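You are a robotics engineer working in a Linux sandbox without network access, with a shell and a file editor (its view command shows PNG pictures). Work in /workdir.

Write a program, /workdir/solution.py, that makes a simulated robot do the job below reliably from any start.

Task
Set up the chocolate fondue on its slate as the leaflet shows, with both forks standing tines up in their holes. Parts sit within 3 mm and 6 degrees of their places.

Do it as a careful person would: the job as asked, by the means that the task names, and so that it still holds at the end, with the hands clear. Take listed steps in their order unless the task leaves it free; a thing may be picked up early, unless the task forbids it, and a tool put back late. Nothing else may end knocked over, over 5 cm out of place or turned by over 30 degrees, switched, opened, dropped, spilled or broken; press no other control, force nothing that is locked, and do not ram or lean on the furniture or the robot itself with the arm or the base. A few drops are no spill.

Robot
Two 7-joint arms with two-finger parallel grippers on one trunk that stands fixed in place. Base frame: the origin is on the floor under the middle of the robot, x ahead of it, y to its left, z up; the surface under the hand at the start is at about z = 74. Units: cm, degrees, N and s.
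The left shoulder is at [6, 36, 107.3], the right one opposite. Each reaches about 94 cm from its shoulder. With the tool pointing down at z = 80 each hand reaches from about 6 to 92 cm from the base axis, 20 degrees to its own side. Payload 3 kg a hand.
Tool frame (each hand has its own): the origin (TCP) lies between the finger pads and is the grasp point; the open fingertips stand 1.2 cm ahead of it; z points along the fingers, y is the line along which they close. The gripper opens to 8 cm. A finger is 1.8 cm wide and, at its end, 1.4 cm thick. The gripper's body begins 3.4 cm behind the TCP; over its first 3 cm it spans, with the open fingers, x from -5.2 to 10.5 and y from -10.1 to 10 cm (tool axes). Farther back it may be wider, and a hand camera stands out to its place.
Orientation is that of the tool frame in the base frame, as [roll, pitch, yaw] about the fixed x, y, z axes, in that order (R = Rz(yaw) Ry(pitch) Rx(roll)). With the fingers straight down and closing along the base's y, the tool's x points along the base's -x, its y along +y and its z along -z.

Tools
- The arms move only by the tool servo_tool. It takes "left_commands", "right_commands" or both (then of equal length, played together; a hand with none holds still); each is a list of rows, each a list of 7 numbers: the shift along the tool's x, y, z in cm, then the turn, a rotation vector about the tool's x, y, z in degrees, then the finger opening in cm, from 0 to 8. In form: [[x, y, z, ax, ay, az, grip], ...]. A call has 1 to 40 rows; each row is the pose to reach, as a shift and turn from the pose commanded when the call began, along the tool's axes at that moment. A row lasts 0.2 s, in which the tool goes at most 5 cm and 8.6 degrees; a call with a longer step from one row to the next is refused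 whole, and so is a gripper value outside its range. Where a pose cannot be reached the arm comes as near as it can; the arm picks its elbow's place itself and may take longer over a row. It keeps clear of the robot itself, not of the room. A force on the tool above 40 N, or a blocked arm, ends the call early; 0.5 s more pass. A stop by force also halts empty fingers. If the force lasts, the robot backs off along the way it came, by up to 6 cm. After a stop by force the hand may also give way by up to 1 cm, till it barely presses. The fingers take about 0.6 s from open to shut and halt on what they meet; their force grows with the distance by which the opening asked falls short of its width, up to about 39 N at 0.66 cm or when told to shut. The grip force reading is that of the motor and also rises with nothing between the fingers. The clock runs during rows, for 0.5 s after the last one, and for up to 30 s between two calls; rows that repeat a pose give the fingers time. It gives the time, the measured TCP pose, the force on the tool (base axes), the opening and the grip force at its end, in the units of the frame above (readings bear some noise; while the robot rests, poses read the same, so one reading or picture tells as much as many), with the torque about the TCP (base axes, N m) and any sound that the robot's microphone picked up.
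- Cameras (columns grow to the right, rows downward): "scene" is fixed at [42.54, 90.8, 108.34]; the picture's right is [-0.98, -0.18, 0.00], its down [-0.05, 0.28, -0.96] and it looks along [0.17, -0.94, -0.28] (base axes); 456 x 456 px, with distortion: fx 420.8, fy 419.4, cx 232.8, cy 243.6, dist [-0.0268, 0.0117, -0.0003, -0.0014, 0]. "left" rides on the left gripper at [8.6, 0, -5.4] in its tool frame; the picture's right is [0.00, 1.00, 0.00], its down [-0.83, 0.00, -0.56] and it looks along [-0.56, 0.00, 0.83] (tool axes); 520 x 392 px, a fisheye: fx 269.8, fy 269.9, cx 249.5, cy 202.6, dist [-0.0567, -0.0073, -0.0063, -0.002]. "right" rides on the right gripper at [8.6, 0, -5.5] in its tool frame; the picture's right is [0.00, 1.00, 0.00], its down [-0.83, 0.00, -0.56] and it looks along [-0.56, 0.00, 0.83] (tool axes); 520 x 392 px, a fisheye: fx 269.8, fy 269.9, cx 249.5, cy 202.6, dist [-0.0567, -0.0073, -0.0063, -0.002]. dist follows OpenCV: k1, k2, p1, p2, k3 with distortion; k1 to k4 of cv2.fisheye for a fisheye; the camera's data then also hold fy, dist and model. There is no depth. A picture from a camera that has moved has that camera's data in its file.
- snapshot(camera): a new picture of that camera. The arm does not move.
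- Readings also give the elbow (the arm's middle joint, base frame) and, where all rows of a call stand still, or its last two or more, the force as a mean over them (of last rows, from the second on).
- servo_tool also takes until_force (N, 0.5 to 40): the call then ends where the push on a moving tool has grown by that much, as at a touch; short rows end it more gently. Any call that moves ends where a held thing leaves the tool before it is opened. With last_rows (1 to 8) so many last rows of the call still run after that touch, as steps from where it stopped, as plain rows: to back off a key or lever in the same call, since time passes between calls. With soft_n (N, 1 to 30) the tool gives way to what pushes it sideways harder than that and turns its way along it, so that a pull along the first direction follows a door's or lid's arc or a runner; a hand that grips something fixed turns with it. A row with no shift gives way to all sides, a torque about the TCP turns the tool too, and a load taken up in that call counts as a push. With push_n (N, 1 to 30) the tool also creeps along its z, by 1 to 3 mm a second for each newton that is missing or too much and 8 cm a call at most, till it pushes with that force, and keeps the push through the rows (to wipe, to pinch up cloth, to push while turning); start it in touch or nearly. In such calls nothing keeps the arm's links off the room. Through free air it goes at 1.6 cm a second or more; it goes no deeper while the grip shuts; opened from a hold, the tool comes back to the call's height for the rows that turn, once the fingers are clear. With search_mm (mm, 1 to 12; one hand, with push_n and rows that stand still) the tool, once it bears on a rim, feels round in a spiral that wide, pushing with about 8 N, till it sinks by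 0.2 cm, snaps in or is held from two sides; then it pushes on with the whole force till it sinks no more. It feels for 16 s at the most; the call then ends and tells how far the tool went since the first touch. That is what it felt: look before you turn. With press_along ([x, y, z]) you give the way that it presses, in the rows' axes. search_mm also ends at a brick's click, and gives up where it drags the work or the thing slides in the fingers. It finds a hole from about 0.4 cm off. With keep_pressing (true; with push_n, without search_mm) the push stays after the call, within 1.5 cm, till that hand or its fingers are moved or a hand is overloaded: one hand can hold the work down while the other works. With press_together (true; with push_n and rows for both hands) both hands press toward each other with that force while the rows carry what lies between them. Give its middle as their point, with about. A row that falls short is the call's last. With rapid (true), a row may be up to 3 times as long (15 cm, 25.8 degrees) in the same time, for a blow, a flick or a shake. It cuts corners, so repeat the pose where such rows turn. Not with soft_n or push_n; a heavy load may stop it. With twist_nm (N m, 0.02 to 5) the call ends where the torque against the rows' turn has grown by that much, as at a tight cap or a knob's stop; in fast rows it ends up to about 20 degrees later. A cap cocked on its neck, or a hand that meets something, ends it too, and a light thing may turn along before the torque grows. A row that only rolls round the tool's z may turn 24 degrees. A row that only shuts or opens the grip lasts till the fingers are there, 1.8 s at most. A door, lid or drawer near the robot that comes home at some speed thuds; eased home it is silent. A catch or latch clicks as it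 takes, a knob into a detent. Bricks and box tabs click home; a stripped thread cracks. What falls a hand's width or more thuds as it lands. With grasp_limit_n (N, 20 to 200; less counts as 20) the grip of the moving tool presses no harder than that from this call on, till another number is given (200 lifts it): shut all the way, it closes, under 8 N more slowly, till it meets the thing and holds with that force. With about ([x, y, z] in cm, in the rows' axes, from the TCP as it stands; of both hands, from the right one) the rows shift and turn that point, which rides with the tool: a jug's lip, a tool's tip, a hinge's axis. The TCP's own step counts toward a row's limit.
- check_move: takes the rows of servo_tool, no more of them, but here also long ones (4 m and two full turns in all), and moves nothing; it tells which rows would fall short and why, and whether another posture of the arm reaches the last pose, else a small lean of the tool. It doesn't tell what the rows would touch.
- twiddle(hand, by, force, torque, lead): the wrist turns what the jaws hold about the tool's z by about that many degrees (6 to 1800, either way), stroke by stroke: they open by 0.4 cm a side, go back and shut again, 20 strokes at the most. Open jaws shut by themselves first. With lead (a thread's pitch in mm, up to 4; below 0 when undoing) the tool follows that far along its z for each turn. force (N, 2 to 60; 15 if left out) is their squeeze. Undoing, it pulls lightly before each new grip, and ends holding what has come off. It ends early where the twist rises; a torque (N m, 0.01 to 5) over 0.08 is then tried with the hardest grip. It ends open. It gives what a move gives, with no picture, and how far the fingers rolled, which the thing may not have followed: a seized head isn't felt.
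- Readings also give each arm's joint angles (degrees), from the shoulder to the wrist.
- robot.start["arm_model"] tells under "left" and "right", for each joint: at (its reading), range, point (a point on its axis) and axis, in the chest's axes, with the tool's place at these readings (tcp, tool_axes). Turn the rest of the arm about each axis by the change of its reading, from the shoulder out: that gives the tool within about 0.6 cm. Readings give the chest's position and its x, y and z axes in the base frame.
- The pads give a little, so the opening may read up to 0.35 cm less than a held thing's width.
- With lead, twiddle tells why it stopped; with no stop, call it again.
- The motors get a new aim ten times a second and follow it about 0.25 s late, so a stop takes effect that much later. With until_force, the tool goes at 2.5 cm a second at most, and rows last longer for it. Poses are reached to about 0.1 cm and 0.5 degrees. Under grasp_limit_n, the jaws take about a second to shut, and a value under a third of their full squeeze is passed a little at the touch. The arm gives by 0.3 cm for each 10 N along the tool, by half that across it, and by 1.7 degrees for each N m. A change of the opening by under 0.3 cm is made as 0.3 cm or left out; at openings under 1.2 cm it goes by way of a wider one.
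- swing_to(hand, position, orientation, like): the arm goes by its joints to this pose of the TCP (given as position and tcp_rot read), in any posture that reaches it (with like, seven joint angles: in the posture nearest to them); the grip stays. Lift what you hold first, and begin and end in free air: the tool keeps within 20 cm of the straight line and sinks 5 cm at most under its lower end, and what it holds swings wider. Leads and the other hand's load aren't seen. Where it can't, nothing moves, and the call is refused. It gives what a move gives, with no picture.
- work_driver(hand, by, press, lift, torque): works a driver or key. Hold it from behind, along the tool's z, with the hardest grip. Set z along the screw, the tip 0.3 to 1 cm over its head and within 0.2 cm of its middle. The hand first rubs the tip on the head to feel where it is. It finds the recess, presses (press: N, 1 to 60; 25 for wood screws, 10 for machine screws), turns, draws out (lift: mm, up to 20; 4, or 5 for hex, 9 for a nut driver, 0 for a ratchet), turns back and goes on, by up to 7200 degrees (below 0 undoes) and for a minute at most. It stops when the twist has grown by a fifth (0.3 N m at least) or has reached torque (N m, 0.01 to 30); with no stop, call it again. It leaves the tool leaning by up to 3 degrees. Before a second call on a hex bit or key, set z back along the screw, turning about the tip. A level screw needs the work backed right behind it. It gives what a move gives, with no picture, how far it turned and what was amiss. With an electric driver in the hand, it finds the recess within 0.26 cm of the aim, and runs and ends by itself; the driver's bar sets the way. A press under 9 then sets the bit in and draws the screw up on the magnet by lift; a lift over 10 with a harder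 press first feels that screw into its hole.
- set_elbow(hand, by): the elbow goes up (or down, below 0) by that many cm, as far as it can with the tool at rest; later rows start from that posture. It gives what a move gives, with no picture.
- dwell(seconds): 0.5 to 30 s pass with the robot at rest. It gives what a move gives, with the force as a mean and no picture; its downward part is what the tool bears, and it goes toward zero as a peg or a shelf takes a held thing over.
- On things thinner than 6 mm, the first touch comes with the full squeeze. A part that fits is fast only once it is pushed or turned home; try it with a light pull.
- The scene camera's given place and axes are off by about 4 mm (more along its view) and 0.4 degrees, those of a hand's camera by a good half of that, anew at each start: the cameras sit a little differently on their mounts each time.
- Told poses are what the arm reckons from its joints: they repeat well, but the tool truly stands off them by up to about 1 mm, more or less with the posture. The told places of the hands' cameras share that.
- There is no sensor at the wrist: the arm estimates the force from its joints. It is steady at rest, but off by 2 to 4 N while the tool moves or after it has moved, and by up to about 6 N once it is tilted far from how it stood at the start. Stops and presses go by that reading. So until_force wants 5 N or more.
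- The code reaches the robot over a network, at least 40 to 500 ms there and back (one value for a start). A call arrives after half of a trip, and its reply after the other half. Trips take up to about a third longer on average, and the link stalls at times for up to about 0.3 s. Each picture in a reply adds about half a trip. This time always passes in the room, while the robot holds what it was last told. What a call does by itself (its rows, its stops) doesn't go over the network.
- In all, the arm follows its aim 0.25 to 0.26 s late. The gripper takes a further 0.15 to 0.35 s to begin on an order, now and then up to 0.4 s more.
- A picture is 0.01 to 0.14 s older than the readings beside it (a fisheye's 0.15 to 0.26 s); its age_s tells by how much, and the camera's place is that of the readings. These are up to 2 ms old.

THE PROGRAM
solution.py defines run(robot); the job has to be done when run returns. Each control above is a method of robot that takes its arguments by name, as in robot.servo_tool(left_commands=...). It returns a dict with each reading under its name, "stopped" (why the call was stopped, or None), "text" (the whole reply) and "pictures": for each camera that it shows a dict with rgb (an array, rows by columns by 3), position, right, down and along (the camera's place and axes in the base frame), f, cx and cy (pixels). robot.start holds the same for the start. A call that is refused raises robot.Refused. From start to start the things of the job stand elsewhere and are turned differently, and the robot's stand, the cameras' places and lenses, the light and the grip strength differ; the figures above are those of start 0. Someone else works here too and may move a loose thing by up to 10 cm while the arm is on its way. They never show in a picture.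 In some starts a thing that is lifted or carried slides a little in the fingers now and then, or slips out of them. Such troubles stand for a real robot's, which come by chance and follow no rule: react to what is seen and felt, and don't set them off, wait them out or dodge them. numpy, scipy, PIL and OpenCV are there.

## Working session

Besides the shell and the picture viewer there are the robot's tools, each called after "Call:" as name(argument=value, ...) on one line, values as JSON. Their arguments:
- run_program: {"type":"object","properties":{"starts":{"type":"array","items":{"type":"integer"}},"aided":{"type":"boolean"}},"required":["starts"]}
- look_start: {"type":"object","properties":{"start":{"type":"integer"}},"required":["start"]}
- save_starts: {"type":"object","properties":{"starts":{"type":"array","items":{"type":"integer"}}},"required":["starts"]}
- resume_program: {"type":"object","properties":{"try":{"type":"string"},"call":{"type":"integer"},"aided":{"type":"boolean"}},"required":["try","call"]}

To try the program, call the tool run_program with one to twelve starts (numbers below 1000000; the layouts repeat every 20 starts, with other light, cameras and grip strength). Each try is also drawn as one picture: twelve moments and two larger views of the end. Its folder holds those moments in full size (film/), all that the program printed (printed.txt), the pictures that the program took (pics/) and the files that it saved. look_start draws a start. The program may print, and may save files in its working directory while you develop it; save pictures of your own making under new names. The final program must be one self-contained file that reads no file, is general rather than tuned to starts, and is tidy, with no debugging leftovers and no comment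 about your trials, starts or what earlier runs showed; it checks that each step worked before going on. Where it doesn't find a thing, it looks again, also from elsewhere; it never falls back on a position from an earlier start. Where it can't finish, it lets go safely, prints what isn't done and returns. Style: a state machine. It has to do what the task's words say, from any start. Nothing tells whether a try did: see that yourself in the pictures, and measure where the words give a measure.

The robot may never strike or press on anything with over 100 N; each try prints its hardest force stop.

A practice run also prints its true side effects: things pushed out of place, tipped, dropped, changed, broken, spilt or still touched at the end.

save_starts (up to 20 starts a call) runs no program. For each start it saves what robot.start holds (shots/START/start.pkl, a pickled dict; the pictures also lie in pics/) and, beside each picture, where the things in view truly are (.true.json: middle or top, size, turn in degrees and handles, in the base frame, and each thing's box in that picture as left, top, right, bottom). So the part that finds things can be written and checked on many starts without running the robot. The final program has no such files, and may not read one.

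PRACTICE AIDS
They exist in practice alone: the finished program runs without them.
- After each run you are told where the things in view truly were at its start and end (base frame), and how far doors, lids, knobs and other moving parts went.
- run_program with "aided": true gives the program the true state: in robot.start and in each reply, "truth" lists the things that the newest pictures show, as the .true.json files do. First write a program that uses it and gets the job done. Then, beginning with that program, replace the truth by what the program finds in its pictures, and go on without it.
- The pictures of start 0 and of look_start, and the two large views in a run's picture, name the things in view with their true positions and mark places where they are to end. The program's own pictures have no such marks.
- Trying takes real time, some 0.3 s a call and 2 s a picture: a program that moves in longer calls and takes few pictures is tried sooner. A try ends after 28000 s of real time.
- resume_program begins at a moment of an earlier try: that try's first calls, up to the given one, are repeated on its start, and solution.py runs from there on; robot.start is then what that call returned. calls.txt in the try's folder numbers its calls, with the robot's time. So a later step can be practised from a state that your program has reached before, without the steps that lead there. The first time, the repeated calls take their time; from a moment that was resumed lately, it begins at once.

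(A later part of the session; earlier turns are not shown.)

```bash
cd /workdir && sed -n 420,600p src/f_job.py; cat src/dev_wrap.py
```

```text
        self.reach = Reach.DOUBTFUL if self.plan.grasp.sideways else Reach.AS_GRASPED
        self.slid, self.misses = 0.0, 0
        return State.LIFT

    def lift(self):
        self.arm.move(shifted(self.arm.aim, UP * 2.6), step=1.0)
        self.measure_hold(self.arm.look())
        return State.CARRY

    def carry(self):
        self.travel(self.arm, self.above_seat(2.2))
        return State.ALIGN

    def align(self):
        """Measures the part in the fingers and the seat's base in the same picture, and lines the two up."""
        base = self.plan.seat.base
        for _ in range(3):
            view, sighted, goal = self.arm.look(), base.offset, self.goal
            self.measure_hold(view)
            if not self.measure_base(view):
                self.relocate(view, base)
                raise Setback(f"the {base.kind} isn't where it was")
            if self.part.kind in ("ring", "pot") and not self.misses and apart(goal, self.goal) < 0.4:
                base.offset = sighted
            if self.reach is Reach.DOUBTFUL and self.part.kind in RODS:
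                return State.FEEL
            distance, angle = gap_between(self.arm.pose, self.above_seat(0.6))
            if distance < 0.3 and angle < 1.5:
                break
            self.arm.move(self.above_seat(0.6), step=0.6, angle_step=2.0)
        return State.INSERT

    def feel(self):
        """Finds how far a rod reaches below the fingers, by touching the flat top beside its hole."""
        arm, seat, obstacles = self.arm, self.plan.seat, self.obstacles(self.part)
        aside = max((shifted(self.above_seat(0.6), step) for step in circle(1.1, 0, 6)),
                    key=lambda pose: clearance(arm.hand, pose, arm.width, obstacles))
        arm.move(at_height(aside, max(arm.aim[2, 3], aside[2, 3])), step=0.6, angle_step=2.0)
        if not arm.lower(arm.aim[2, 3] - aside[2, 3] + 1.8 + max(self.slid, 0)):
            raise Setback(f"the {self.part.kind}'s end isn't felt")
        top = seat.pose[2, 3] + seat.sink
        self.slid += (arm.pose @ self.hold)[2, 3] - top
        self.hold = inverse(arm.pose) @ at_height(arm.pose @ self.hold, top)
        self.part.put(at_height(self.part.pose, top), arm)
        self.reach = Reach.FELT
        arm.move(shifted(arm.aim, UP * 0.6), self.above_seat(0.6), step=0.6, angle_step=2.0)
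        return State.ALIGN

    def insert(self):
        """Lowers the part till it bears; a small one gets a second push to find its way in. Else it is lifted again."""
        arm, part, sink = self.arm, self.part, self.plan.seat.sink
        heading = turn((0, 0, tool_angles(arm.aim)[0]))
        target = shifted(self.above_seat(0.25), heading @ (*NUDGES[self.misses % len(NUDGES)], 0))
        arm.move(target, step=0.3)
        arm.settle(target, part.offset)
        height = sink + 0.25
        for force in (6,) if part.kind in ("ring", "pot") else (6, 12):
            arm.lower(height + 0.9 + (0 if part.kind in RODS else max(self.slid, 0)), force)
            if not self.gripped:
                raise Setback(f"the {part.kind} has slipped out")
            height = part.pose[2, 3] - self.goal[2, 3]
            if height < 0.5 * sink:
                part.put(self.goal)
                return State.RELEASE
        arm.move(shifted(arm.aim, UP * (sink + 0.3)), step=0.6)
        self.trouble = f"the {part.kind} doesn't go into its seat"
        self.reach, self.misses = Reach.DOUBTFUL, self.misses + 1
        return State.ALIGN

    def release(self):
        self.arm.grip(self.plan.grasp.jaws - 0.6)
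        self.arm.move(shifted(self.arm.aim, UP * 4), step=1.5)
        return State.CHECK

    def check(self):
        """Looks at the part that was let go, to see whether it sits in its seat."""
        view, part, base = self.arm.look(), self.part, self.plan.seat.base
        offset = inverse(base.pose) @ part.pose
        self.measure_base(view)
        found = fit([view], [(part.kind, np.eye(4))], base.pose @ offset, AS_PUT, self.placed(part))
        if not found.holds(0.5):
            return self.lose(part)
        self.book(part, found.pose, part.kind != "fork" or self.by_tines)
        if not part.done:
            self.trouble = f"the {part.kind} doesn't sit as it should"
        return State.CHOOSE

    # ------------------------------------------------------------------------------------------ states: ending, mending

    def inspect(self):
        """Looks the finished fondue over once more."""
        return State.PARK if self.audit(self.look_round(self.slate.pose)) else State.CHOOSE

    def audit(self, views):
        """Tells whether all seated parts that the pictures show are still there; the pot vouches for the ring."""
        for part in self.things:
            if part.seat and part.known and part.kind != "ring":
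                found = fit(views, [(part.kind, np.eye(4))], part.pose, AS_PUT, self.placed(part))
                if found.seen >= 60 and found.support < 0.3:
                    self.lose(part)
        return not any(thing.lost for thing in self.things)

    def recover(self):
        """Backs off upward: with the part if it is still held, else with open fingers."""
        arm = self.arm
        if self.holding:
            arm.grip(0.0)
            if self.gripped:
                arm.move(shifted(arm.aim, UP * 2))
                return State.CARRY
            self.part.put(self.part.pose)
            self.lose(self.part)
        if self.plan and arm.hand == self.plan.hand and arm.opening < self.plan.grasp.jaws - 0.7:
            arm.grip(self.plan.grasp.jaws)
        if arm.aim[2, 3] < CRUISE:
            arm.move(at_height(arm.aim, min(arm.aim[2, 3] + 8, CRUISE)), step=2.0)
        return State.CHOOSE

    def search(self):
        """Looks for a part that has fallen or been moved: round its last place first, then from the lookouts too."""
        part = next(thing for thing in self.things if thing.lost)
        seats = [seat.pose for seat in self.free_seats(part)]

        def best_within(radius):
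            area = surroundings(part.pose, radius, self.clutter)
            return locate(views, part.kind, part.pose, area, seats, self.placed()) if views else Fit(part.pose)

        views = self.look_round(part.pose)
        found = best_within(22)
        if found.support < 0.6:
            views += [self.look_from(*lookout) for lookout in LOOKOUTS[:4]]
            found = max(found, best_within(45), key=lambda f: f.support)
        if found.support < 0.5:
            self.trouble = f"not found: {part.kind}"
            return State.GIVE_UP
        self.book(part, found.pose, part.kind != "fork")
        self.audit(views)
        return State.CHOOSE

    def put_back(self):
        """Returns a part that can't be seated to where it was taken from, so that it can be taken in another way."""
        self.shun_plan()
        self.travel(self.arm, shifted(self.source.pose, UP * 2) @ inverse(self.part.offset))
        self.arm.lower(2.6 + max(self.slid, 0))
        self.part.put(self.part.pose)
        return State.RELEASE

    def give_up(self):
        """Sets down what is still held."""
        if self.holding:
            self.arm.lower(body(self.part.kind, self.part.pose)[:, 2].min() - TABLE + 1)
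            self.arm.grip(self.plan.grasp.jaws)
            self.part.put(self.part.pose)
        return State.PARK

    def park(self):
        self.withdraw(self.arm)
        self.withdraw(self.arms[other(self.arm.hand)])
        return State.END


def run(robot):
    Job(robot).run()


# ---- dev logging
import pickle,time,traceback
_print=print; _TXT=[]
def print(*a,**k):
    s=' '.join(map(str,a)); _TXT.append(s)
    if s.startswith(('Not done','The fondue')): _print(s[:150])
_LOG=[]; _J=[None]; _ST=['']; _TR=[None]
def _pv(P): return np.r_[P[:3,3],Rotation.from_matrix(P[:3,:3]).as_rotvec(degrees=True)]
class _R:
    def __init__(s,r): s.r=r; s.start=r.start; s.Refused=r.Refused
    def snapshot(s,**k):
        r=s.r.snapshot(**k); j=_J[0]; a=j.arms.get(k['camera']); _TR[0]=r.get('truth')
        _LOG.append(dict(tag=_ST[0],t=a and a.reply['t'],hand=k['camera'],pic=r['pictures'][k['camera']],truth=r.get('truth'),pose=a and a.pose,width=a and a.width,mount=a and a.mount,kind=j.part.kind if j.part else '',
            world=[(t.kind,t.pose if t.known else None,type(t.base).__name__ if isinstance(t.base,Arm) else t.base and t.base.kind) for t in j.things],part=j.things.index(j.part) if j.part else None,hold=j.hold,grasp=j.plan and j.plan.grasp.pose,seats=[x.pose for x in j.free_seats(t)] if _ST[0]=='search' and (t:=next((t for t in j.things if t.lost),None)) else None,lost=[(t.kind,t.pose) for t in j.things if t.lost and t.offset is not None],clutter=j.clutter))
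        return r
    def __getattr__(s,n):
        def f(**k):
            r=getattr(s.r,n)(**k)
            if r.get('stopped') and 'as much as was asked' not in r['stopped']: print('    STOP',r['stopped'])
            snd=[l for l in r['text'].split('\n') if 'sound' in l.lower() or 'heard' in l.lower()]
            if snd: print('    SOUND',snd)
            return r
        return f
_fit=fit
def fit(views,pieces,guess,freedom=ON_TABLE,others=(),offsets=None):
    f=_fit(views,pieces,guess,freedom,others,offsets)
    import sys
    who=sys._getframe(1).f_code.co_name
    if who not in('find','calibrate','best_turn') and who not in('merit','<listcomp>') and (who!='locate' or f.support>.5) and (who!='audit' or f.support<.6): print(f'    [{len(_LOG)-1}] {who} {pieces[0][0]}{"*" if offsets is not None else ""} s{f.support:.2f}/{f.seen}',_pv(inverse(guess)@f.pose))
    return f
_find=find
def find(m,pieces,others,*a,**k):
    f,mer=_find(m,pieces,others,*a,**k); print(f'    [{len(_LOG)-1}] find {pieces[0][0]} m{mer:.2f}',*((f'{f.support:.2f}/{f.seen}',f.pose[:3,3],round(yaw_of(f.pose))) if f else ())); return f,mer
def _wrap(name):
    m=getattr(Job,name)
    def g(j):
        _ST[0]=name; t0=time.process_time()
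        print(f"{name} {j.plan.seat.name if j.plan else ''} t{max(a.reply['t'] for a in j.arms.values())}")
        try: r=_drop(j) if name=='carry' and _DROPS(j) else m(j)
        except Setback as e: print('    SETBACK',e); raise
        if r in(State.RECOVER,State.GIVE_UP) or name=='check' and not j.part.done: print('    TROUBLE',j.trouble)
        if name=='choose' and r in(State.SIGHT,State.APPROACH): print('    plan',j.plan.seat.name,j.plan.hand,j.part.pose[:3,3],tool_angles(j.part.pose@j.plan.grasp.pose),tool_angles(j.goal@j.plan.grasp.pose),round(j.plan.cost,1))
        if name=='feel': print('    slid',round(j.slid,2))
        if name=='calibrate': print('    mounts',*[_pv(a.mount) for a in j.arms.values() if a.mount is not None])
        if name=='grasp': print('    width',j.arm.width)
        if name in('check',) and _TR[0]:
            T=_TR[0]['things'] if isinstance(_TR[0],dict) else _TR[0]
            print('    truth',[(t['centre'],t['yaw'],t['tilt'],t['foot_top_z']) for t in T if t['name'].endswith(j.part.kind) and np.linalg.norm(np.array(t['centre'][:2])-j.goal[:2,3])<3.2],j.goal[:3,3])
        if time.process_time()-t0>5: print('    cpu',round(time.process_time()-t0,1))
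        return r
    setattr(Job,name,g)
for _s in State:
    if hasattr(Job,_s.name.lower()): _wrap(_s.name.lower())
_lower=Arm.lower
def _low(a,d,*x,**k):
    j=_J[0]; off=lambda:(j.part.pose[:3,3]-j.goal[:3,3])@turn((0,0,tool_angles(a.aim)[0]))
    b=off(); r=_lower(a,d,*x,**k); print('    lower',r,b,'->',off(),a.reply[a.hand+'_contact_force']); return r
Arm.lower=_low
_locate=locate
def locate(views,kind,*a):
    p=_locate(views,kind,*a); print('    LOCATE',kind,len(views),round(p.support,2),p.seen,p.pose[:3,3],p.pose[:3,2])
    if _TR[0]: print('      truth',[(t['centre'],t['yaw'],t['tilt']) for t in (_TR[0]['things'] if isinstance(_TR[0],dict) else _TR[0]) if t['name'].endswith(kind)])
    return p
DROP={}
_RNG=[None]; _DONE=set()
def _DROPS(j):
    k=j.part
    if k in _DONE: return False
    _DONE.add(k); return _RNG[0].random()<DROP.get(k.kind,0)
def _drop(j):
    a=j.arm; way=route(a.hand,a.aim,j.above_seat(2.2),a.width,j.obstacles(j.part),body(j.part.kind,j.part.offset))
    poses,start=[],a.aim
    for t in way: poses+=between(a.hand,start,t,eased(2.8,5.6)); start=t
    poses+=[start]*3
    n=int(_RNG[0].integers(1,5 if j.part.kind=='pot' else len(poses)-3)); aim=a.aim
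    if n>2: a.play(poses[:n-2])
    a.opening=j.plan.grasp.jaws; a.play(poses[max(n-2,0):n+2]); a.play([a.aim]*3)
    print('    DROP',j.part.kind,n,len(poses),j.part.pose[:3,3])
    raise Setback('forced drop')
def run(robot):
    _RNG[0]=np.random.default_rng(int(np.asarray(robot.start['pictures']['left']['rgb'],np.int64).sum()))
    np.set_printoptions(precision=2,suppress=True,linewidth=200)
    j=_J[0]=Job(_R(robot))
    try: j.run()
    except Exception: traceback.print_exc(); raise
    finally: pickle.dump(_LOG,open('log.pkl','wb')); open('dev.txt','w').write('\n'.join(_TXT)+'\n')
```

```bash
cd /workdir && cat src/d_view.py
```

```text
# ---------------------------------------------------------------------------------------------- outlines
# An outline is an array with a row per edge point: place (3), tangent (3, the thing's inside on its left),
# the change of colour expected from inside to outside (3, zeros for any change) and a weight.

ANY = (0.0, 0.0, 0.0)
BRIGHTER, DARKER = (0.58, 0.58, 0.58), (-0.58, -0.58, -0.58)
LESS_RED, LESS_BROWN = (-0.8, 0.4, 0.4), (-1.0, 0.0, 1.0)
SLACK = {"pot": 0.05, "handle": 0.05, "fork": 0.04, "candle": 0.025}


def edge_rows(points, tangents, change, weight):
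    return np.c_[points, np.broadcast_to(tangents, points.shape), np.tile((*change, weight), (len(points), 1))]


def rim(radius, z, count, change=ANY, weight=1.0, centre=(0, 0)):
    points = circle(radius, z, count, centre)
    return edge_rows(points, np.cross(UP, unit(points - (*centre, z))), change, weight)


def segment(start, end, count, change=ANY, weight=1.0):
    return edge_rows(np.linspace(start, end, count), unit(np.subtract(end, start, dtype=float)), change, weight)


def flanks(start, end, radii, eye, count, change=ANY, weight=1.0):
    """The two sides of a round rod as they are seen from the eye."""
    start, end = np.array(start, float), np.array(end, float)
    axis = unit(end - start)
    toward = eye - start - ((eye - start) @ axis) * axis
    sine = min(np.mean(radii) / np.linalg.norm(toward), 0.9)
    sides = [sine * unit(toward) + sign * np.sqrt(1 - sine ** 2) * np.cross(axis, unit(toward)) for sign in (1, -1)]
    return np.vstack([segment(start + radii[0] * sides[0], end + radii[1] * sides[0], count, change, weight),
                      segment(end + radii[1] * sides[1], start + radii[0] * sides[1], count, change, weight)])


def rectangle(half, z, weight=1.0):
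    corners = np.array([(1, -1, 0), (1, 1, 0), (-1, 1, 0), (-1, -1, 0)]) * (*half, 0) + UP * z
    return np.vstack([segment(a + unit(b - a), b - unit(b - a), int(np.linalg.norm(b - a) * 1.2), ANY, weight)
                      for a, b in zip(corners, np.roll(corners, -1, axis=0))])


def far_side(rows, eye, sign=1):
    return rows[sign * np.einsum("ij,ij->i", rows[:, :2], eye[:2] - rows[:, :2]) < 0]


def near_side(rows, eye):
    return far_side(rows, eye, -1)


def pot_belly(eye):
    """The contour of the pot's rounded wall."""
    t = np.linspace(0, 1, 40)[:, None]
    profile = (1 - t) ** 2 * (4.9, 5.0) + 2 * t * (1 - t) * (5.0, 1.0) + t ** 2 * (3.65, POT_FOOT)
    rows = rim(1.0, 0.0, 48, LESS_RED, 0.3)
    grazed = np.argmax((profile[:, 0] - rows[:, :2] @ eye[:2, None]) / (eye[2] - profile[:, 1]), axis=1)
    rows[:, :3] = np.c_[rows[:, :2] * profile[grazed, :1], profile[grazed, 1]]
    return rows[grazed > 0]


def outline(kind, eye):
    """The edges of a thing in its own frame, for an eye at the given place in that frame."""
    if kind == "slate":
        rows = [rectangle(SLATE_HALF, SLATE_HEIGHT, 0.5)]
        for holes, (inner, outer) in ((LEG_HOLES, LEG_BUSH), (FORK_HOLES, FORK_BUSH)):
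            for hole in holes:
                rows += [rim(inner, SLATE_HEIGHT, 14, BRIGHTER, 1.0, hole), rim(outer, SLATE_HEIGHT, 14, DARKER, 0.8, hole)]
    elif kind == "holder":
        rows = [rectangle(HOLDER_HALF, HOLDER_HEIGHT)]
        for slots, bush in ((LEG_SLOTS, LEG_BUSH), (FORK_SLOTS, FORK_BUSH)):
            rows += [rim(bush[0], HOLDER_HEIGHT, 10, BRIGHTER, 1.0, slot) for slot in slots]
    elif kind == "candle":
        rows = [near_side(rim(CANDLE_RADIUS, CANDLE_HEIGHT, 40, DARKER), eye),
                far_side(rim(CANDLE_RADIUS, CANDLE_HEIGHT, 40), eye), rim(CANDLE_RADIUS, 0.1, 24, ANY, 0.3)]
    elif kind == "ring":
        rows = [rim(RING_OUTER, RING_HEIGHT, 60), rim(RING_INNER, RING_HEIGHT, 36),
                rim(RING_OUTER, 0, 48, BRIGHTER, 0.6), rim(RING_INNER, 0, 24, DARKER, 0.6), outline("holes", eye)]
    elif kind == "holes":
        rows = [rim(RING_HOLE, RING_HEIGHT, 14, ANY, 1.0, hole) for hole in PEG_CIRCLE]
    elif kind == "pot":
        rows = [far_side(rim(POT_RADIUS - 0.04, POT_HEIGHT + 0.07, 60, LESS_RED), eye), pot_belly(eye),
                rim(POT_RADIUS - POT_WALL - 0.01, POT_HEIGHT, 60, np.negative(LESS_RED)), outline("handle", eye)]
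    elif kind == "handle":
        rows = [flanks((0, -6.0, POT_HANDLE_HEIGHT - 0.05), (0, -9.7, POT_HANDLE_HEIGHT + 0.05), (0.84, 1.02), eye, 12,
                       LESS_RED)]
    elif kind == "leg":
        low, high, hexagon = PEG_LENGTH, LEG_LENGTH - PEG_LENGTH, 0.97 * LEG_RADIUS
        rows = [flanks((0, 0, low + 0.2), (0, 0, high - 0.2), (hexagon, hexagon), eye, 12, BRIGHTER, 0.6),
                flanks((0, 0, high + 0.3), (0, 0, LEG_LENGTH - 0.15), (PEG_RADIUS, PEG_RADIUS), eye, 3, ANY, 0.6),
                flanks((0, 0, 0.15), (0, 0, low - 0.3), (PEG_RADIUS, PEG_RADIUS), eye, 3, ANY, 0.4),
                rim(hexagon, low, 20, BRIGHTER), rim(PEG_RADIUS, high, 16, DARKER),
                rim(PEG_RADIUS - 0.1, LEG_LENGTH, 12, ANY, 0.5), rim(PEG_RADIUS - 0.07, 0.03, 12, ANY, 0.5)]
    elif kind == "stem":
        rows = [flanks((0, 0, FORK_HANDLE + 1.3), (0, 0, FORK_LENGTH - 3), (0.16, 0.16), eye, 8, ANY, 0.3)]
    else:
        rows = [flanks((0, 0, 0.5), (0, 0, FORK_HANDLE - 0.4), (FORK_RADIUS, FORK_RADIUS), eye, 12, LESS_BROWN),
                rim(FORK_RADIUS - 0.04, 0.12, 24, LESS_BROWN, 1.5),
                far_side(rim(FORK_RADIUS - 0.07, FORK_HANDLE + 0.05, 20, LESS_BROWN, 1.5), eye), outline("stem", eye)]
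    return np.vstack(rows)


TUBES = {
    "candle": [(0, CANDLE_RADIUS, 0, CANDLE_HEIGHT)],
    "leg": [(0, 0.95 * LEG_RADIUS, PEG_LENGTH, LEG_LENGTH - PEG_LENGTH), (0, PEG_RADIUS, 0, LEG_LENGTH)],
    "ring": [(RING_INNER, RING_OUTER, 0, RING_HEIGHT)],
    "pot": [(POT_RADIUS - POT_WALL, POT_RADIUS - 0.2, 3.0, POT_HEIGHT - 0.05), (0, 3.9, 1.0, 3.1)],
    "fork": [(0, FORK_RADIUS, 0, FORK_HANDLE), (0, 0.13, FORK_HANDLE, FORK_LENGTH)],
}
TUBES["handle"] = TUBES["pot"]
BOXES = {
    "slate": [((-SLATE_HALF[0], -SLATE_HALF[1], 0), (*SLATE_HALF, SLATE_HEIGHT))],
    "holder": [((-HOLDER_HALF[0], -HOLDER_HALF[1], 0), (*HOLDER_HALF, HOLDER_HEIGHT))],
    "pot": [((-0.65, -POT_HANDLE_END, POT_HANDLE_HEIGHT - 0.55), (0.65, -POT_RADIUS, POT_HANDLE_HEIGHT + 0.55))],
}


def blocked(points, eye, boxes=(), tubes=(), grow=0.0):
    """Which lines of sight from the points to the eye pass through the boxes or upright tubes."""
    way = eye - points
    way[np.abs(way) < 1e-6] = 1e-6
    first = 0.12 / np.linalg.norm(way, axis=1)
    hit = np.zeros(len(points), bool)
    for low, high in boxes:
        a, b = (np.subtract(low, grow) - points) / way, (np.add(high, grow) - points) / way
        hit |= np.maximum(np.minimum(a, b).max(axis=1), first) < np.minimum(np.maximum(a, b).min(axis=1), 1)
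    for inner, outer, low, high in tubes:
        a, b = (low - grow - points[:, 2]) / way[:, 2], (high + grow - points[:, 2]) / way[:, 2]
        square = (way[:, :2] ** 2).sum(axis=1)
        nearest = -(points[:, :2] * way[:, :2]).sum(axis=1) / square
        miss = ((points[:, :2] + nearest[:, None] * way[:, :2]) ** 2).sum(axis=1)
        half = np.sqrt(np.maximum((outer + grow) ** 2 - miss, 0) / square)
        enter = np.maximum(np.maximum(np.minimum(a, b), nearest - half), first)
        leave = np.minimum(np.minimum(np.maximum(a, b), nearest + half), 1)
        widest = miss + square * np.maximum((enter - nearest) ** 2, (leave - nearest) ** 2)
        hit |= (enter < leave) & (widest > max(inner - grow, 0) ** 2)
    return hit


def hidden(points, eye, things, grow):
    hit = np.zeros(len(points), bool)
    for kind, pose in things:
        back = inverse(pose)
        hit |= blocked(carry(back, points), carry(back, eye), BOXES.get(kind, ()), TUBES.get(kind, ()), grow)
    return hit


def occupied(points, things, grow):
    """Which points lie within the things, grown by a margin."""
    hit = np.zeros(len(points), bool)
    for kind, pose in things:
        local = carry(inverse(pose), points)
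        radius, z = np.hypot(local[:, 0], local[:, 1]), local[:, 2]
        for low, high in BOXES.get(kind, ()):
            hit |= np.all((local > np.subtract(low, grow)) & (local < np.add(high, grow)), axis=1)
        for inner, outer, low, high in TUBES.get(kind, ()):
            hit |= (radius > inner - grow) & (radius < outer + grow) & (z > low - grow) & (z < high + grow)
    return hit


# ---------------------------------------------------------------------------------------------- pictures


class View:
    """A picture of a hand's fisheye camera, with the camera's pose corrected by the calibrated mount."""

    def __init__(self, picture, tool, opening, mount):
        self.told = frame(picture["position"], np.c_[picture["right"], picture["down"], picture["along"]])
        self.pose = self.told @ mount
        self.tool, self.opening = tool, opening
        self.focal = np.array([picture["f"], picture["fy"]])
        self.centre = np.array([picture["cx"], picture["cy"]])
        self.distortion = np.r_[np.asarray(picture["dist"])[3::-1], 1.0]
        self.rgb = cv2.GaussianBlur(np.asarray(picture["rgb"], np.float32), (0, 0), 0.6)
        self.grain = np.median(np.abs(self.rgb - cv2.GaussianBlur(self.rgb, (0, 0), 1.0))[40:-40, 60:-60])

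    @property
    def eye(self):
        return self.pose[:3, 3]

    def project(self, points):
        local = (points - self.eye) @ self.pose[:3, :3]
        radius = np.hypot(local[..., 0], local[..., 1]) + 1e-9
        angle = np.arctan2(radius, local[..., 2])
        bent = angle * np.polyval(self.distortion, np.minimum(angle, 1.3) ** 2)
        return local[..., :2] * (bent / radius)[..., None] * self.focal + self.centre

    def sample(self, pixels, image=None):
        image = self.rgb if image is None else image
        flat = pixels.reshape(len(pixels), -1, 2).astype(np.float32)
        values = cv2.remap(image, flat[..., 0], flat[..., 1], cv2.INTER_LINEAR, borderMode=cv2.BORDER_REPLICATE)
        return values.reshape(*pixels.shape[:-1], -1)

    def shows(self, points):
        """Which points lie in the picture and aren't behind the gripper."""
        pixels = self.project(points)
        size = np.array(self.rgb.shape[1::-1])
        inside = np.all((pixels > 3) & (pixels < size - 4), axis=1)
        inside &= np.linalg.norm((pixels - self.centre) / self.focal, axis=1) < 0.95
        boxes, back = gripper_boxes(self.opening), inverse(self.tool)
        return inside & ~blocked(carry(back, points), carry(back, self.eye), [boxes[0], *boxes[5:]], grow=0.06)

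    def visible_edges(self, pieces, pose, others):
        """Edge rows, in the frame of pose, of the pieces (kind, pose in that frame) that nothing hides.

        A further column tells how loosely each is to be taken, as the outline's own errors grow with nearness.
        """
        rows = []
        for kind, offset in pieces:
            edges = outline(kind, carry(inverse(pose @ offset), self.eye))
            distance = np.linalg.norm(carry(pose @ offset, edges[:, :3]) - self.eye, axis=1)
            loose = np.hypot(1, 2 * SLACK.get(kind, 0.012) * self.focal[0] / distance)
            rows.append(np.c_[carry(offset, edges[:, :3]), edges[:, 3:6] @ offset[:3, :3].T, edges[:, 6:], loose])
        rows = np.vstack(rows)
        points = carry(pose, rows[:, :3])
        own = [(kind, pose @ offset) for kind, offset in pieces]
        keep = self.shows(points) & (points[:, 2] > TABLE - 0.3)
        return rows[keep & ~hidden(points, self.eye, own, -0.035) & ~hidden(points, self.eye, others, 0.08)]

    def normals(self, rows, pose):
        pixels = self.project(carry(pose, rows[:, :3]))
        along = unit(self.project(carry(pose, rows[:, :3] + 0.02 * rows[:, 3:6])) - pixels)
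        return pixels, np.c_[-along[:, 1], along[:, 0]]

    def match(self, rows, pose, reach):
        """For each edge row: the picture's nearest fitting edge, its normal and how distinct it is (0 to 1)."""
        pixels, normals = self.normals(rows, pose)
        normals *= rows[:, 10:]
        steps = np.arange(-reach - 1, reach + 1.01, 0.5)
        line = pixels[:, None] + steps[:, None] * normals[:, None]
        along = 0.8 * normals[:, None, ::-1] * (1, -1)
        colours = sum(self.sample(line + k * along) for k in (-1, 0, 1)) / 3
        level = colours.mean(axis=1) + 20
        slope = (colours[:, 2:] - colours[:, :-2]) / level[:, None]
        strength = contrast(slope, rows[:, None, 6:9])
        offsets = steps[1:-1]
        peaks = (strength[:, 1:-1] >= strength[:, :-2]) & (strength[:, 1:-1] > strength[:, 2:])
        rank = np.sqrt(strength[:, 1:-1]) * peaks * np.exp(-0.5 * (offsets[1:-1] / reach) ** 2)
        index, best = np.arange(len(rows)), rank.argmax(axis=1) + 1
        before, peak, after = (strength[index, best + k] for k in (-1, 0, 1))
        found = offsets[best] + 0.25 * np.clip((before - after) / (before - 2 * peak + after - 1e-9), -1, 1)
        floor = np.maximum(self.grain * np.where(rows[:, 6:9].any(axis=1), 2.5, 3.5) / level.mean(axis=1), 0.025)
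        distinct = np.clip((peak - floor) / 0.05, 0, 1) * (rank.max(axis=1) > 0)
        return pixels + found[:, None] * normals, normals / rows[:, 10:] ** 2, distinct

    @cached_property
    def slopes(self):
        smooth = np.log(cv2.GaussianBlur(self.rgb, (0, 0), 1.0) + 20)
        return [cv2.Sobel(smooth, cv2.CV_32F, *order, scale=1 / 8) for order in ((1, 0), (0, 1))]

    def comb(self, rows, pose, offsets):
        """For each of the given small offsets of the pose, how well it lays the rows on the picture's edges."""
        _, normals = self.normals(rows, pose)
        poses = pose @ offsets
        pixels = self.project(rows[:, :3] @ poses[:, :3, :3].transpose(0, 2, 1) + poses[:, None, :3, 3])
        x, y = (self.sample(pixels, slope) for slope in self.slopes)
        across = contrast(x * normals[:, :1] + y * normals[:, 1:], rows[:, 6:9])
        lengthwise = contrast(x * normals[:, 1:] - y * normals[:, :1], np.zeros(3))
        edge = np.maximum(across - lengthwise, 0)
        return edge / (edge + 0.06) @ rows[:, 9]


def contrast(slope, change):
    expected = np.maximum((slope * change).sum(axis=-1), 0)
    return np.where(np.any(change, axis=-1), expected, np.linalg.norm(slope, axis=-1))


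# ---------------------------------------------------------------------------------------------- fitting

ON_TABLE = (1.0, 1.0, 0.0, 0.0, 0.0, 10.0)


def offset_pose(values):
    return frame(values[:3], turn(values[3:]))


@dataclass
class Fit:
    pose: np.ndarray
    support: float = 0.0
    seen: int = 0

    def holds(self, support, seen=12):
        return self.support >= support and self.seen >= seen


def offset_grid(*spans):
    """All offsets on a grid; a span is (reach, step) for each of x, y, z and the turns about them, or None."""
    axes = [np.arange(-round(span[0] / span[1]), round(span[0] / span[1]) + 1) * span[1] if span else [0] for span in spans]
    return np.array([offset_pose(values) for values in product(*axes)])


def level_offsets(shift, step, angle):
    return offset_grid((shift, step), (shift, step), None, None, None, (angle, 10 * step))


def fit(views, pieces, guess, freedom=ON_TABLE, others=(), offsets=None):
    """Fits the outline of rigidly joined pieces to the pictures.

    freedom is the spread expected in x, y, z and in the turns about them, in the frame of the guess; 0 fixes one.
    offsets are changes of the guess that are combed first. The result tells what share of the outline was found.
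    """
    start = guess
    if offsets is not None:
        scores = [view.comb(rows, guess, offsets) for view in views
                  for rows in [view.visible_edges(pieces, guess, others)] if len(rows) >= 8]
        if not scores:
            return Fit(guess)
        start = guess @ offsets[np.argmax(np.sum(scores, axis=0))]
    freedom = np.array(freedom, float)
    basis = np.diag(freedom)[freedom > 0]
    state = np.zeros(len(basis))
    for reach in (4.0, 3.0, 2.0, 1.5):
        pose = start @ offset_pose(state @ basis)
        sights = [(view, rows, *view.match(rows, pose, reach)) for view in views
                  for rows in [view.visible_edges(pieces, pose, others)] if len(rows)]
        if sum(len(sight[1]) for sight in sights) < 8:
            return Fit(guess)
        weights = np.concatenate([rows[:, 9] for _, rows, *_ in sights])
        distinct = np.concatenate([sight[4] for sight in sights])

        def misses(values):
            trial = start @ offset_pose(values @ basis)
            return np.concatenate([((view.project(carry(trial, rows[:, :3])) - found) * normals).sum(axis=1)
                                   for view, rows, found, normals, _ in sights])

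        miss = misses(state)
        slopes = np.array([misses(state + 0.01 * e) - miss for e in np.eye(len(basis))]).T / 0.01
        change = np.zeros(len(basis))
        for _ in range(6):
            trust = weights * distinct / (1 + ((miss + slopes @ change) / (0.4 * reach)) ** 2) ** 2
            change = -np.linalg.solve(slopes.T * trust @ slopes + np.eye(len(basis)), slopes.T * trust @ miss + state)
        state = state + change
    support = weights @ (distinct * (np.abs(misses(state)) < 0.9)) / weights.sum()
    return Fit(start @ offset_pose(state @ basis), support, len(weights))


def calibrate(views, slate, others):
    """The camera mount's error and the slate's pose, from pictures of the slate under different wrist turns."""
    pieces = [("slate", np.eye(4))]
    sights = []
    for view in views:
        own = fit([view], pieces, slate, (0.5, 0.5, 0.3, 0.5, 0.5, 2.0), others, level_offsets(0.9, 0.15, 3))
        if own.holds(0.5, 60):
            rows = view.visible_edges(pieces, own.pose, others)
            sights.append((view, rows, *view.match(rows, own.pose, 1.5)))
    if len(sights) < 3:
        return None

    def misses(values):
        pose = slate @ upright(values[6:8], 0, values[8])
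        result = [values[:6] / (0.25, 0.25, 0.25, 0.3, 0.3, 0.3) * 0.5]
        for view, rows, found, normals, distinct in sights:
            view.pose = view.told @ offset_pose(values[:6])
            miss = ((view.project(carry(pose, rows[:, :3])) - found) * normals).sum(axis=1)
            result.append(miss * np.sqrt(distinct * rows[:, 9]))
        return np.concatenate(result)

    values = least_squares(misses, np.zeros(9), loss="soft_l1", f_scale=0.4).x
    return offset_pose(values[:6]), slate @ upright(values[6:8], 0, values[8])
```

```bash
cd /workdir && cat src/e_find.py
```

```text
# ---------------------------------------------------------------------------------------------- finding

CELL = 0.25
MAP_X, MAP_Y = np.meshgrid(np.arange(30, 104, CELL), np.arange(-62, 54, CELL), indexing="ij")


def ramp(values, low, high):
    return np.clip((values - low) / (high - low), 0, 1)


def disc(cells):
    return cv2.getStructuringElement(cv2.MORPH_ELLIPSE, (cells, cells))


def ridges(values):
    """How far values stand above their surroundings on both sides, in strips no wider than a rod."""
    return cv2.morphologyEx(cv2.blur(values, (2, 2)), cv2.MORPH_TOPHAT, disc(9))


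class TableMap:
    """A picture laid out on the table as seen from above, its colours taken relative to the table's.

    It can be limited to an area, less what known things cover there.
    """

    def __init__(self, view, area=True, known=()):
        self.view, self.area, self.known = view, True, ()
        self.layers = {}
        self.table = np.zeros(3)
        *colours, shown = self.layer(0.0)
        work_area = shown & (np.abs(MAP_X - 63) < 17) & (np.abs(MAP_Y) < 28)
        self.table = np.array([np.median(c[work_area]) for c in colours])
        self.area, self.known, self.layers = area, known, {}

    def layer(self, height):
        """Warmth (red against blue), redness (red against green), light, and which cells the picture shows."""
        if height not in self.layers:
            points = np.dstack([MAP_X, MAP_Y, np.full(MAP_X.shape, TABLE + height)])
            red, green, blue = np.moveaxis(np.log(self.view.sample(self.view.project(points)) + 4), 2, 0)
            colours = np.array([red - blue, red - green, (red + green + blue) / 3]) - self.table[:, None, None]
            shown = self.view.shows(points.reshape(-1, 3)).reshape(MAP_X.shape) & self.area
            shown[shown] = ~hidden(points[shown], self.view.eye, self.known, 0.15)
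            self.layers[height] = (*colours, shown)
        return self.layers[height]

    def evidence(self, kind, height):
        """How much each cell's colour is that of the kind of thing, from 0 to 1."""
        warmth, redness, light, shown = self.layer(height)
        grey = ramp(-warmth, 0.12, 0.28)
        if kind == "slate":
            value = grey * ramp(-light, -0.7, -0.5)
        elif kind == "holder":
            value = ramp(warmth, 0.12, 0.27) * ramp(-redness, -0.5, -0.35)
        elif kind == "ring":
            value = np.maximum(grey * ramp(-light, -0.6, -0.3), ramp(-light, 0.7, 1.1) * ramp(-warmth, -0.1, 0.05))
        elif kind == "pot":
            value = ramp(redness, 0.25, 0.5)
        elif kind == "candle":
            value = ramp(-warmth, 0.02, 0.18) * ramp(light - cv2.blur(light, (33, 33)), 0.15, 0.5)
        elif kind == "leg":
            value = np.tanh(2 * ridges(-light))
        else:
            value = np.tanh(4 * ridges(warmth))
        return np.ma.masked_array(value, ~shown)


def seeds(maps, kind, heights, shape, yaws, count):
    """Likely places and turns of a thing that covers the shape (a function of x and y) at the heights in all maps."""
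    layers = np.ma.stack([table_map.evidence(kind, height) for table_map in maps for height in heights])
    evidence = layers.mean(axis=0).filled(0).astype(np.float32)
    x, y = np.meshgrid(*[np.arange(-14.5, 14.6, CELL)] * 2, indexing="ij")
    scores = []
    for yaw in yaws:
        c, s = np.cos(np.radians(yaw)), np.sin(np.radians(yaw))
        inside = shape(c * x + s * y, c * y - s * x).astype(np.uint8)
        border = cv2.dilate(inside, disc(11)) - inside
        kernel = (inside / inside.sum() - 0.7 * border / border.sum()).astype(np.float32)
        scores.append(cv2.filter2D(evidence, -1, kernel, borderType=cv2.BORDER_CONSTANT))
    best, best_yaw = np.max(scores, axis=0), np.argmax(scores, axis=0)
    for _ in range(count):
        cell = np.unravel_index(best.argmax(), best.shape)
        if best[cell] < 0.2:
            return
        yield upright((MAP_X[cell], MAP_Y[cell]), TABLE, yaws[best_yaw[cell]]), best[cell]
        best[np.hypot(MAP_X - MAP_X[cell], MAP_Y - MAP_Y[cell]) < 4] = 0


def block(half):
    return lambda x, y: (np.abs(x) < half[0]) & (np.abs(y) < half[1])


def band(inner, outer):
    return lambda x, y: (np.hypot(x, y) >= inner) & (np.hypot(x, y) < outer)


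def pot_shape(x, y):
    return band(POT_RADIUS - 0.5, POT_RADIUS + 0.1)(x, y) | block((0.9, 2.5))(x, y + 7.6)


# For each kind: height and shape of its top, the turns to match its colours at, further turns to fit its outline at.
PATTERNS = {
    "slate": (SLATE_HEIGHT, block(SLATE_HALF), range(0, 180, 6), (0, 180)),
    "holder": (HOLDER_HEIGHT, block(HOLDER_HALF), range(0, 180, 6), (0, 180)),
    "ring": (RING_HEIGHT, band(RING_INNER, RING_OUTER), (0,), (0,)),
    "pot": (POT_HEIGHT - 0.4, pot_shape, range(0, 360, 8), (0,)),
    "candle": (CANDLE_HEIGHT, band(0, CANDLE_RADIUS), (0,), (0,)),
}
MARKS = {"ring": ("holes", 120), "pot": ("handle", 360)}


def find(table_map, pieces, others):
    """The best fit, and its merit, of a thing (the first of the pieces) that stands on the table."""
    kind = pieces[0][0]
    height, shape, yaws, turns = PATTERNS[kind]
    offsets = level_offsets(0.6, 0.3, 0) if kind in ("ring", "candle") else level_offsets(1.2, 0.3, 6)
    best, best_merit = None, 0.0
    for seed, colour in seeds([table_map], kind, [height], shape, yaws, 3):
        if colour + 1 < best_merit:
            break
        for angle in turns:
            found = fit([table_map.view], pieces, seed @ upright((0, 0), 0, angle), ON_TABLE, others, offsets)
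            if found.holds(0.4, 25) and colour + found.support > best_merit:
                best, best_merit = found, colour + found.support
    if best:
        best.pose = best_turn([table_map.view], kind, best.pose, others)
    return best, best_merit


def best_turn(views, kind, pose, others):
    """The pose of the ring or the pot under the turn at which its holes or its handle match best, if they are seen."""
    if kind not in MARKS:
        return pose
    mark, period = MARKS[kind]
    fits = {angle: fit(views, [(mark, np.eye(4))], pose @ upright((0, 0), 0, angle), (0.04, 0.04, 0, 0, 0, 2), others)
            for angle in range(-period // 2, period // 2, 3)}
    turned = fits[max(fits, key=lambda angle: fits[angle].support * min(fits[angle].seen / 20, 1) + 0.15 * (angle == 0))]
    return fit(views, [(kind, np.eye(4))], turned.pose, ON_TABLE, others).pose if turned.holds(0.4) else pose


RODS = {"leg": LEG_LENGTH / 2, "fork": FORK_HANDLE / 2}
ROD_TURNS = np.array([turn((0, 0, yaw)) @ turn((0, -tilt, 0)) for tilt in range(0, 91, 9)
                      for yaw in np.linspace(0, 360, 1 + int(40 * np.sin(np.radians(tilt))), endpoint=False)])
ALONG_ROD = offset_grid((0.3, 0.15), (0.3, 0.15), (1.2, 0.2), (4, 4), (4, 4), None)
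LEANING = offset_grid((0.9, 0.3), (0.9, 0.3), (0.4, 0.4), (16, 4), (16, 4), None)


def rod_seeds(maps, kind, count):
    """Poses of the middle of a rod, its x axis upward, along straight runs of its colour that the maps agree on.

    Level and upright runs are favoured.
    """
    size, corner = np.array([CELL, CELL, 0.4]), np.array([MAP_X[0, 0], MAP_Y[0, 0], TABLE])
    volume = []
    for height in size[2] * np.arange(26):
        layers = np.ma.stack([table_map.evidence(kind, height) for table_map in maps])
        volume.append(np.where(layers.count(axis=0) > 1, (layers.min(axis=0) + layers.mean(axis=0)).filled(0) / 2, 0))
    volume = np.dstack(volume)
    volume[volume > 0] *= ~occupied(corner + np.argwhere(volume > 0) * size, maps[0].known, 0.5)
    low = volume[..., :18]
    cells = np.transpose(np.unravel_index(np.argsort(-low, axis=None)[:12000:3], low.shape))
    runs = np.linspace(-2.7, 2.7, 10)[:, None] * ROD_TURNS[:, None, :, 2] / size
    scores = np.array([map_coordinates(volume, (cells[:, None] + run).T, order=0).mean(axis=0) for run in runs])
    scores[np.isclose(ROD_TURNS[:, 2, 2], np.round(ROD_TURNS[:, 2, 2]))] += 0.08
    best = scores.max(axis=0)
    for _ in range(count):
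        n = best.argmax()
        yield frame(corner + cells[n] * size, ROD_TURNS[scores[:, n].argmax()])
        best[np.linalg.norm((cells - cells[n]) * size, axis=1) < 1.3] = 0


def landings(maps, kind):
    """Rough guesses at how a part has come to rest; those of a rod are of its middle."""
    if kind in RODS:
        for seed in rod_seeds(maps, kind, 14):
            yield seed
            if lies(seed):
                yield seed @ frame(rotation=turn((180, 0, 0)))
    else:
        height, shape, yaws, _ = PATTERNS[kind]
        for floor in (0.0, SLATE_HEIGHT / 2, SLATE_HEIGHT, HOLDER_HEIGHT):
            yield from (shifted(seed, UP * floor) for seed, _ in seeds(maps, kind, [floor + height], shape, yaws, 2))


def surroundings(spot, radius, obstacles):
    """The cells of the map that lie near the spot and clear of the obstacles."""
    gaps = KDTree(obstacles[:, :2]).query(np.dstack([MAP_X, MAP_Y]))[0]
    return (np.hypot(MAP_X - spot[0, 3], MAP_Y - spot[1, 3]) < radius) & (gaps > 1.5)


def rested(pose):
    """The pose set level on the table, the slate or the holder, if it is nearly so."""
    floor = min(TABLE + np.array([0.0, SLATE_HEIGHT, HOLDER_HEIGHT]), key=lambda z: abs(z - pose[2, 3]))
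    return upright(pose[:2, 3], floor, yaw_of(pose)) if tilt_of(pose) < 4 and abs(floor - pose[2, 3]) < 0.2 else pose


def locate(views, kind, spot, area, seats, others):
    """The best fit of a part that has fallen or been moved from the spot. It may sit in a seat, stand, lean or lie."""
    maps = [TableMap(view, area, others) for view in views]
    middle = frame(UP * RODS.get(kind, 0))
    pieces = [(kind, inverse(middle))]
    spread, offsets = ((0.3, 0.3, 0.3, 4, 4, 0), ALONG_ROD) if kind in RODS else ((0.3, 0.3, 0.2, 3, 3, 5), LEANING)

    def merit(found):
        hull = body(kind, found.pose @ inverse(middle))
        floats = (hull[:, 2] - hull[:, 3]).min() > TABLE + 0.5 and not occupied(hull[:, :3], others, 1.2).any()
        if floats or not found.holds(0.5, 60) or occupied(carry(found.pose, [UP * 1.2, UP * 2]), others, 0.3).any():
            return 0.0
        value = found.support - 0.006 * apart(found.pose @ inverse(middle), spot)
        if kind == "fork":
            value += 0.3 * fit(views, [("stem", inverse(middle))], found.pose, (0.05, 0.05, 0, 0, 0, 0)).support
        return value

    fits = [fit(views, pieces, seat @ middle, spread, others) for seat in seats]
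    fits += [fit(views, pieces, guess, spread, others, offsets) for guess in landings(maps, kind)]
    fits += [fit(views, pieces, found.pose, spread, others, offsets) for found in sorted(fits, key=lambda f: -f.support)[:3]]
    best = max(fits, key=merit)
    if not merit(best):
        return Fit(spot)
    return replace(best, pose=best_turn(views, kind, best.pose @ inverse(middle), others))


def cabinet(table_map, slate):
    """Obstacles for the tall cabinet that stands well in on the wooden sideboard to the table's left, as balls."""
    warmth, _, _, shown = table_map.layer(0.0)
    wooden = ((warmth > 0.25) & shown)[np.abs(MAP_X[:, 0] - 58) < 10].mean(axis=0) > 0.8
    edges = MAP_Y[0][wooden & (MAP_Y[0] > slate[1, 3] + 12)]
    if not len(edges):
        return np.zeros((0, 4))
    x, y, steps = 69.5, edges[0] + 12.5, np.arange(0, 30, 2.5)
    walls = [(x + step, y) for step in steps] + [(x, y + step) for step in steps[1:]]
    return np.array([(*point, z, 1.5) for point in walls for z in TABLE + np.arange(1, 60, 2.5)])


def clutter(table_map, things):
    """Obstacles for whatever else stands behind and to the right of the kit, as balls.

    Wooden things are taken as tall. Pale ones, such as the leaflets, are taken to lean back from their foot.
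    """
    warmth, _, light, shown = table_map.layer(0.0)
    warmth = cv2.blur(warmth, (3, 3))
    points = np.c_[MAP_X.ravel(), MAP_Y.ravel(), np.full(MAP_X.size, TABLE)]
    known = hidden(points, table_map.view.eye, things, 1.0).reshape(MAP_X.shape)
    slate = next(pose for kind, pose in things if kind == "slate")
    free = shown & ~known & (MAP_X > 55)

    def patches(mask):
        mask = cv2.morphologyEx((mask & free).astype(np.uint8), cv2.MORPH_OPEN, np.ones((5, 5), np.uint8))
        filled = np.zeros_like(mask)
        for contour in cv2.findContours(mask, cv2.RETR_EXTERNAL, cv2.CHAIN_APPROX_SIMPLE)[0]:
            if cv2.contourArea(contour) * CELL ** 2 > 25:
                cv2.drawContours(filled, [contour], -1, 1, -1)
        return filled

    pale = patches((warmth < -0.12) & (light > -0.5) & (MAP_X > slate[0, 3]))
    behind = np.maximum.accumulate(pale, axis=0)
    heights = np.minimum(2.05 * CELL * np.cumsum(behind, axis=0) + 0.5 * behind, 27)
    heights = np.maximum(heights, 15.5 * patches((warmth > 0.2) & (MAP_Y < slate[1, 3] - 15)))
    x, y, heights = (a[::6, ::6].ravel() for a in (MAP_X, MAP_Y, heights))
    return np.c_[x, y, TABLE + heights - 0.5, np.full(len(x), 0.5)][heights > 0]
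```

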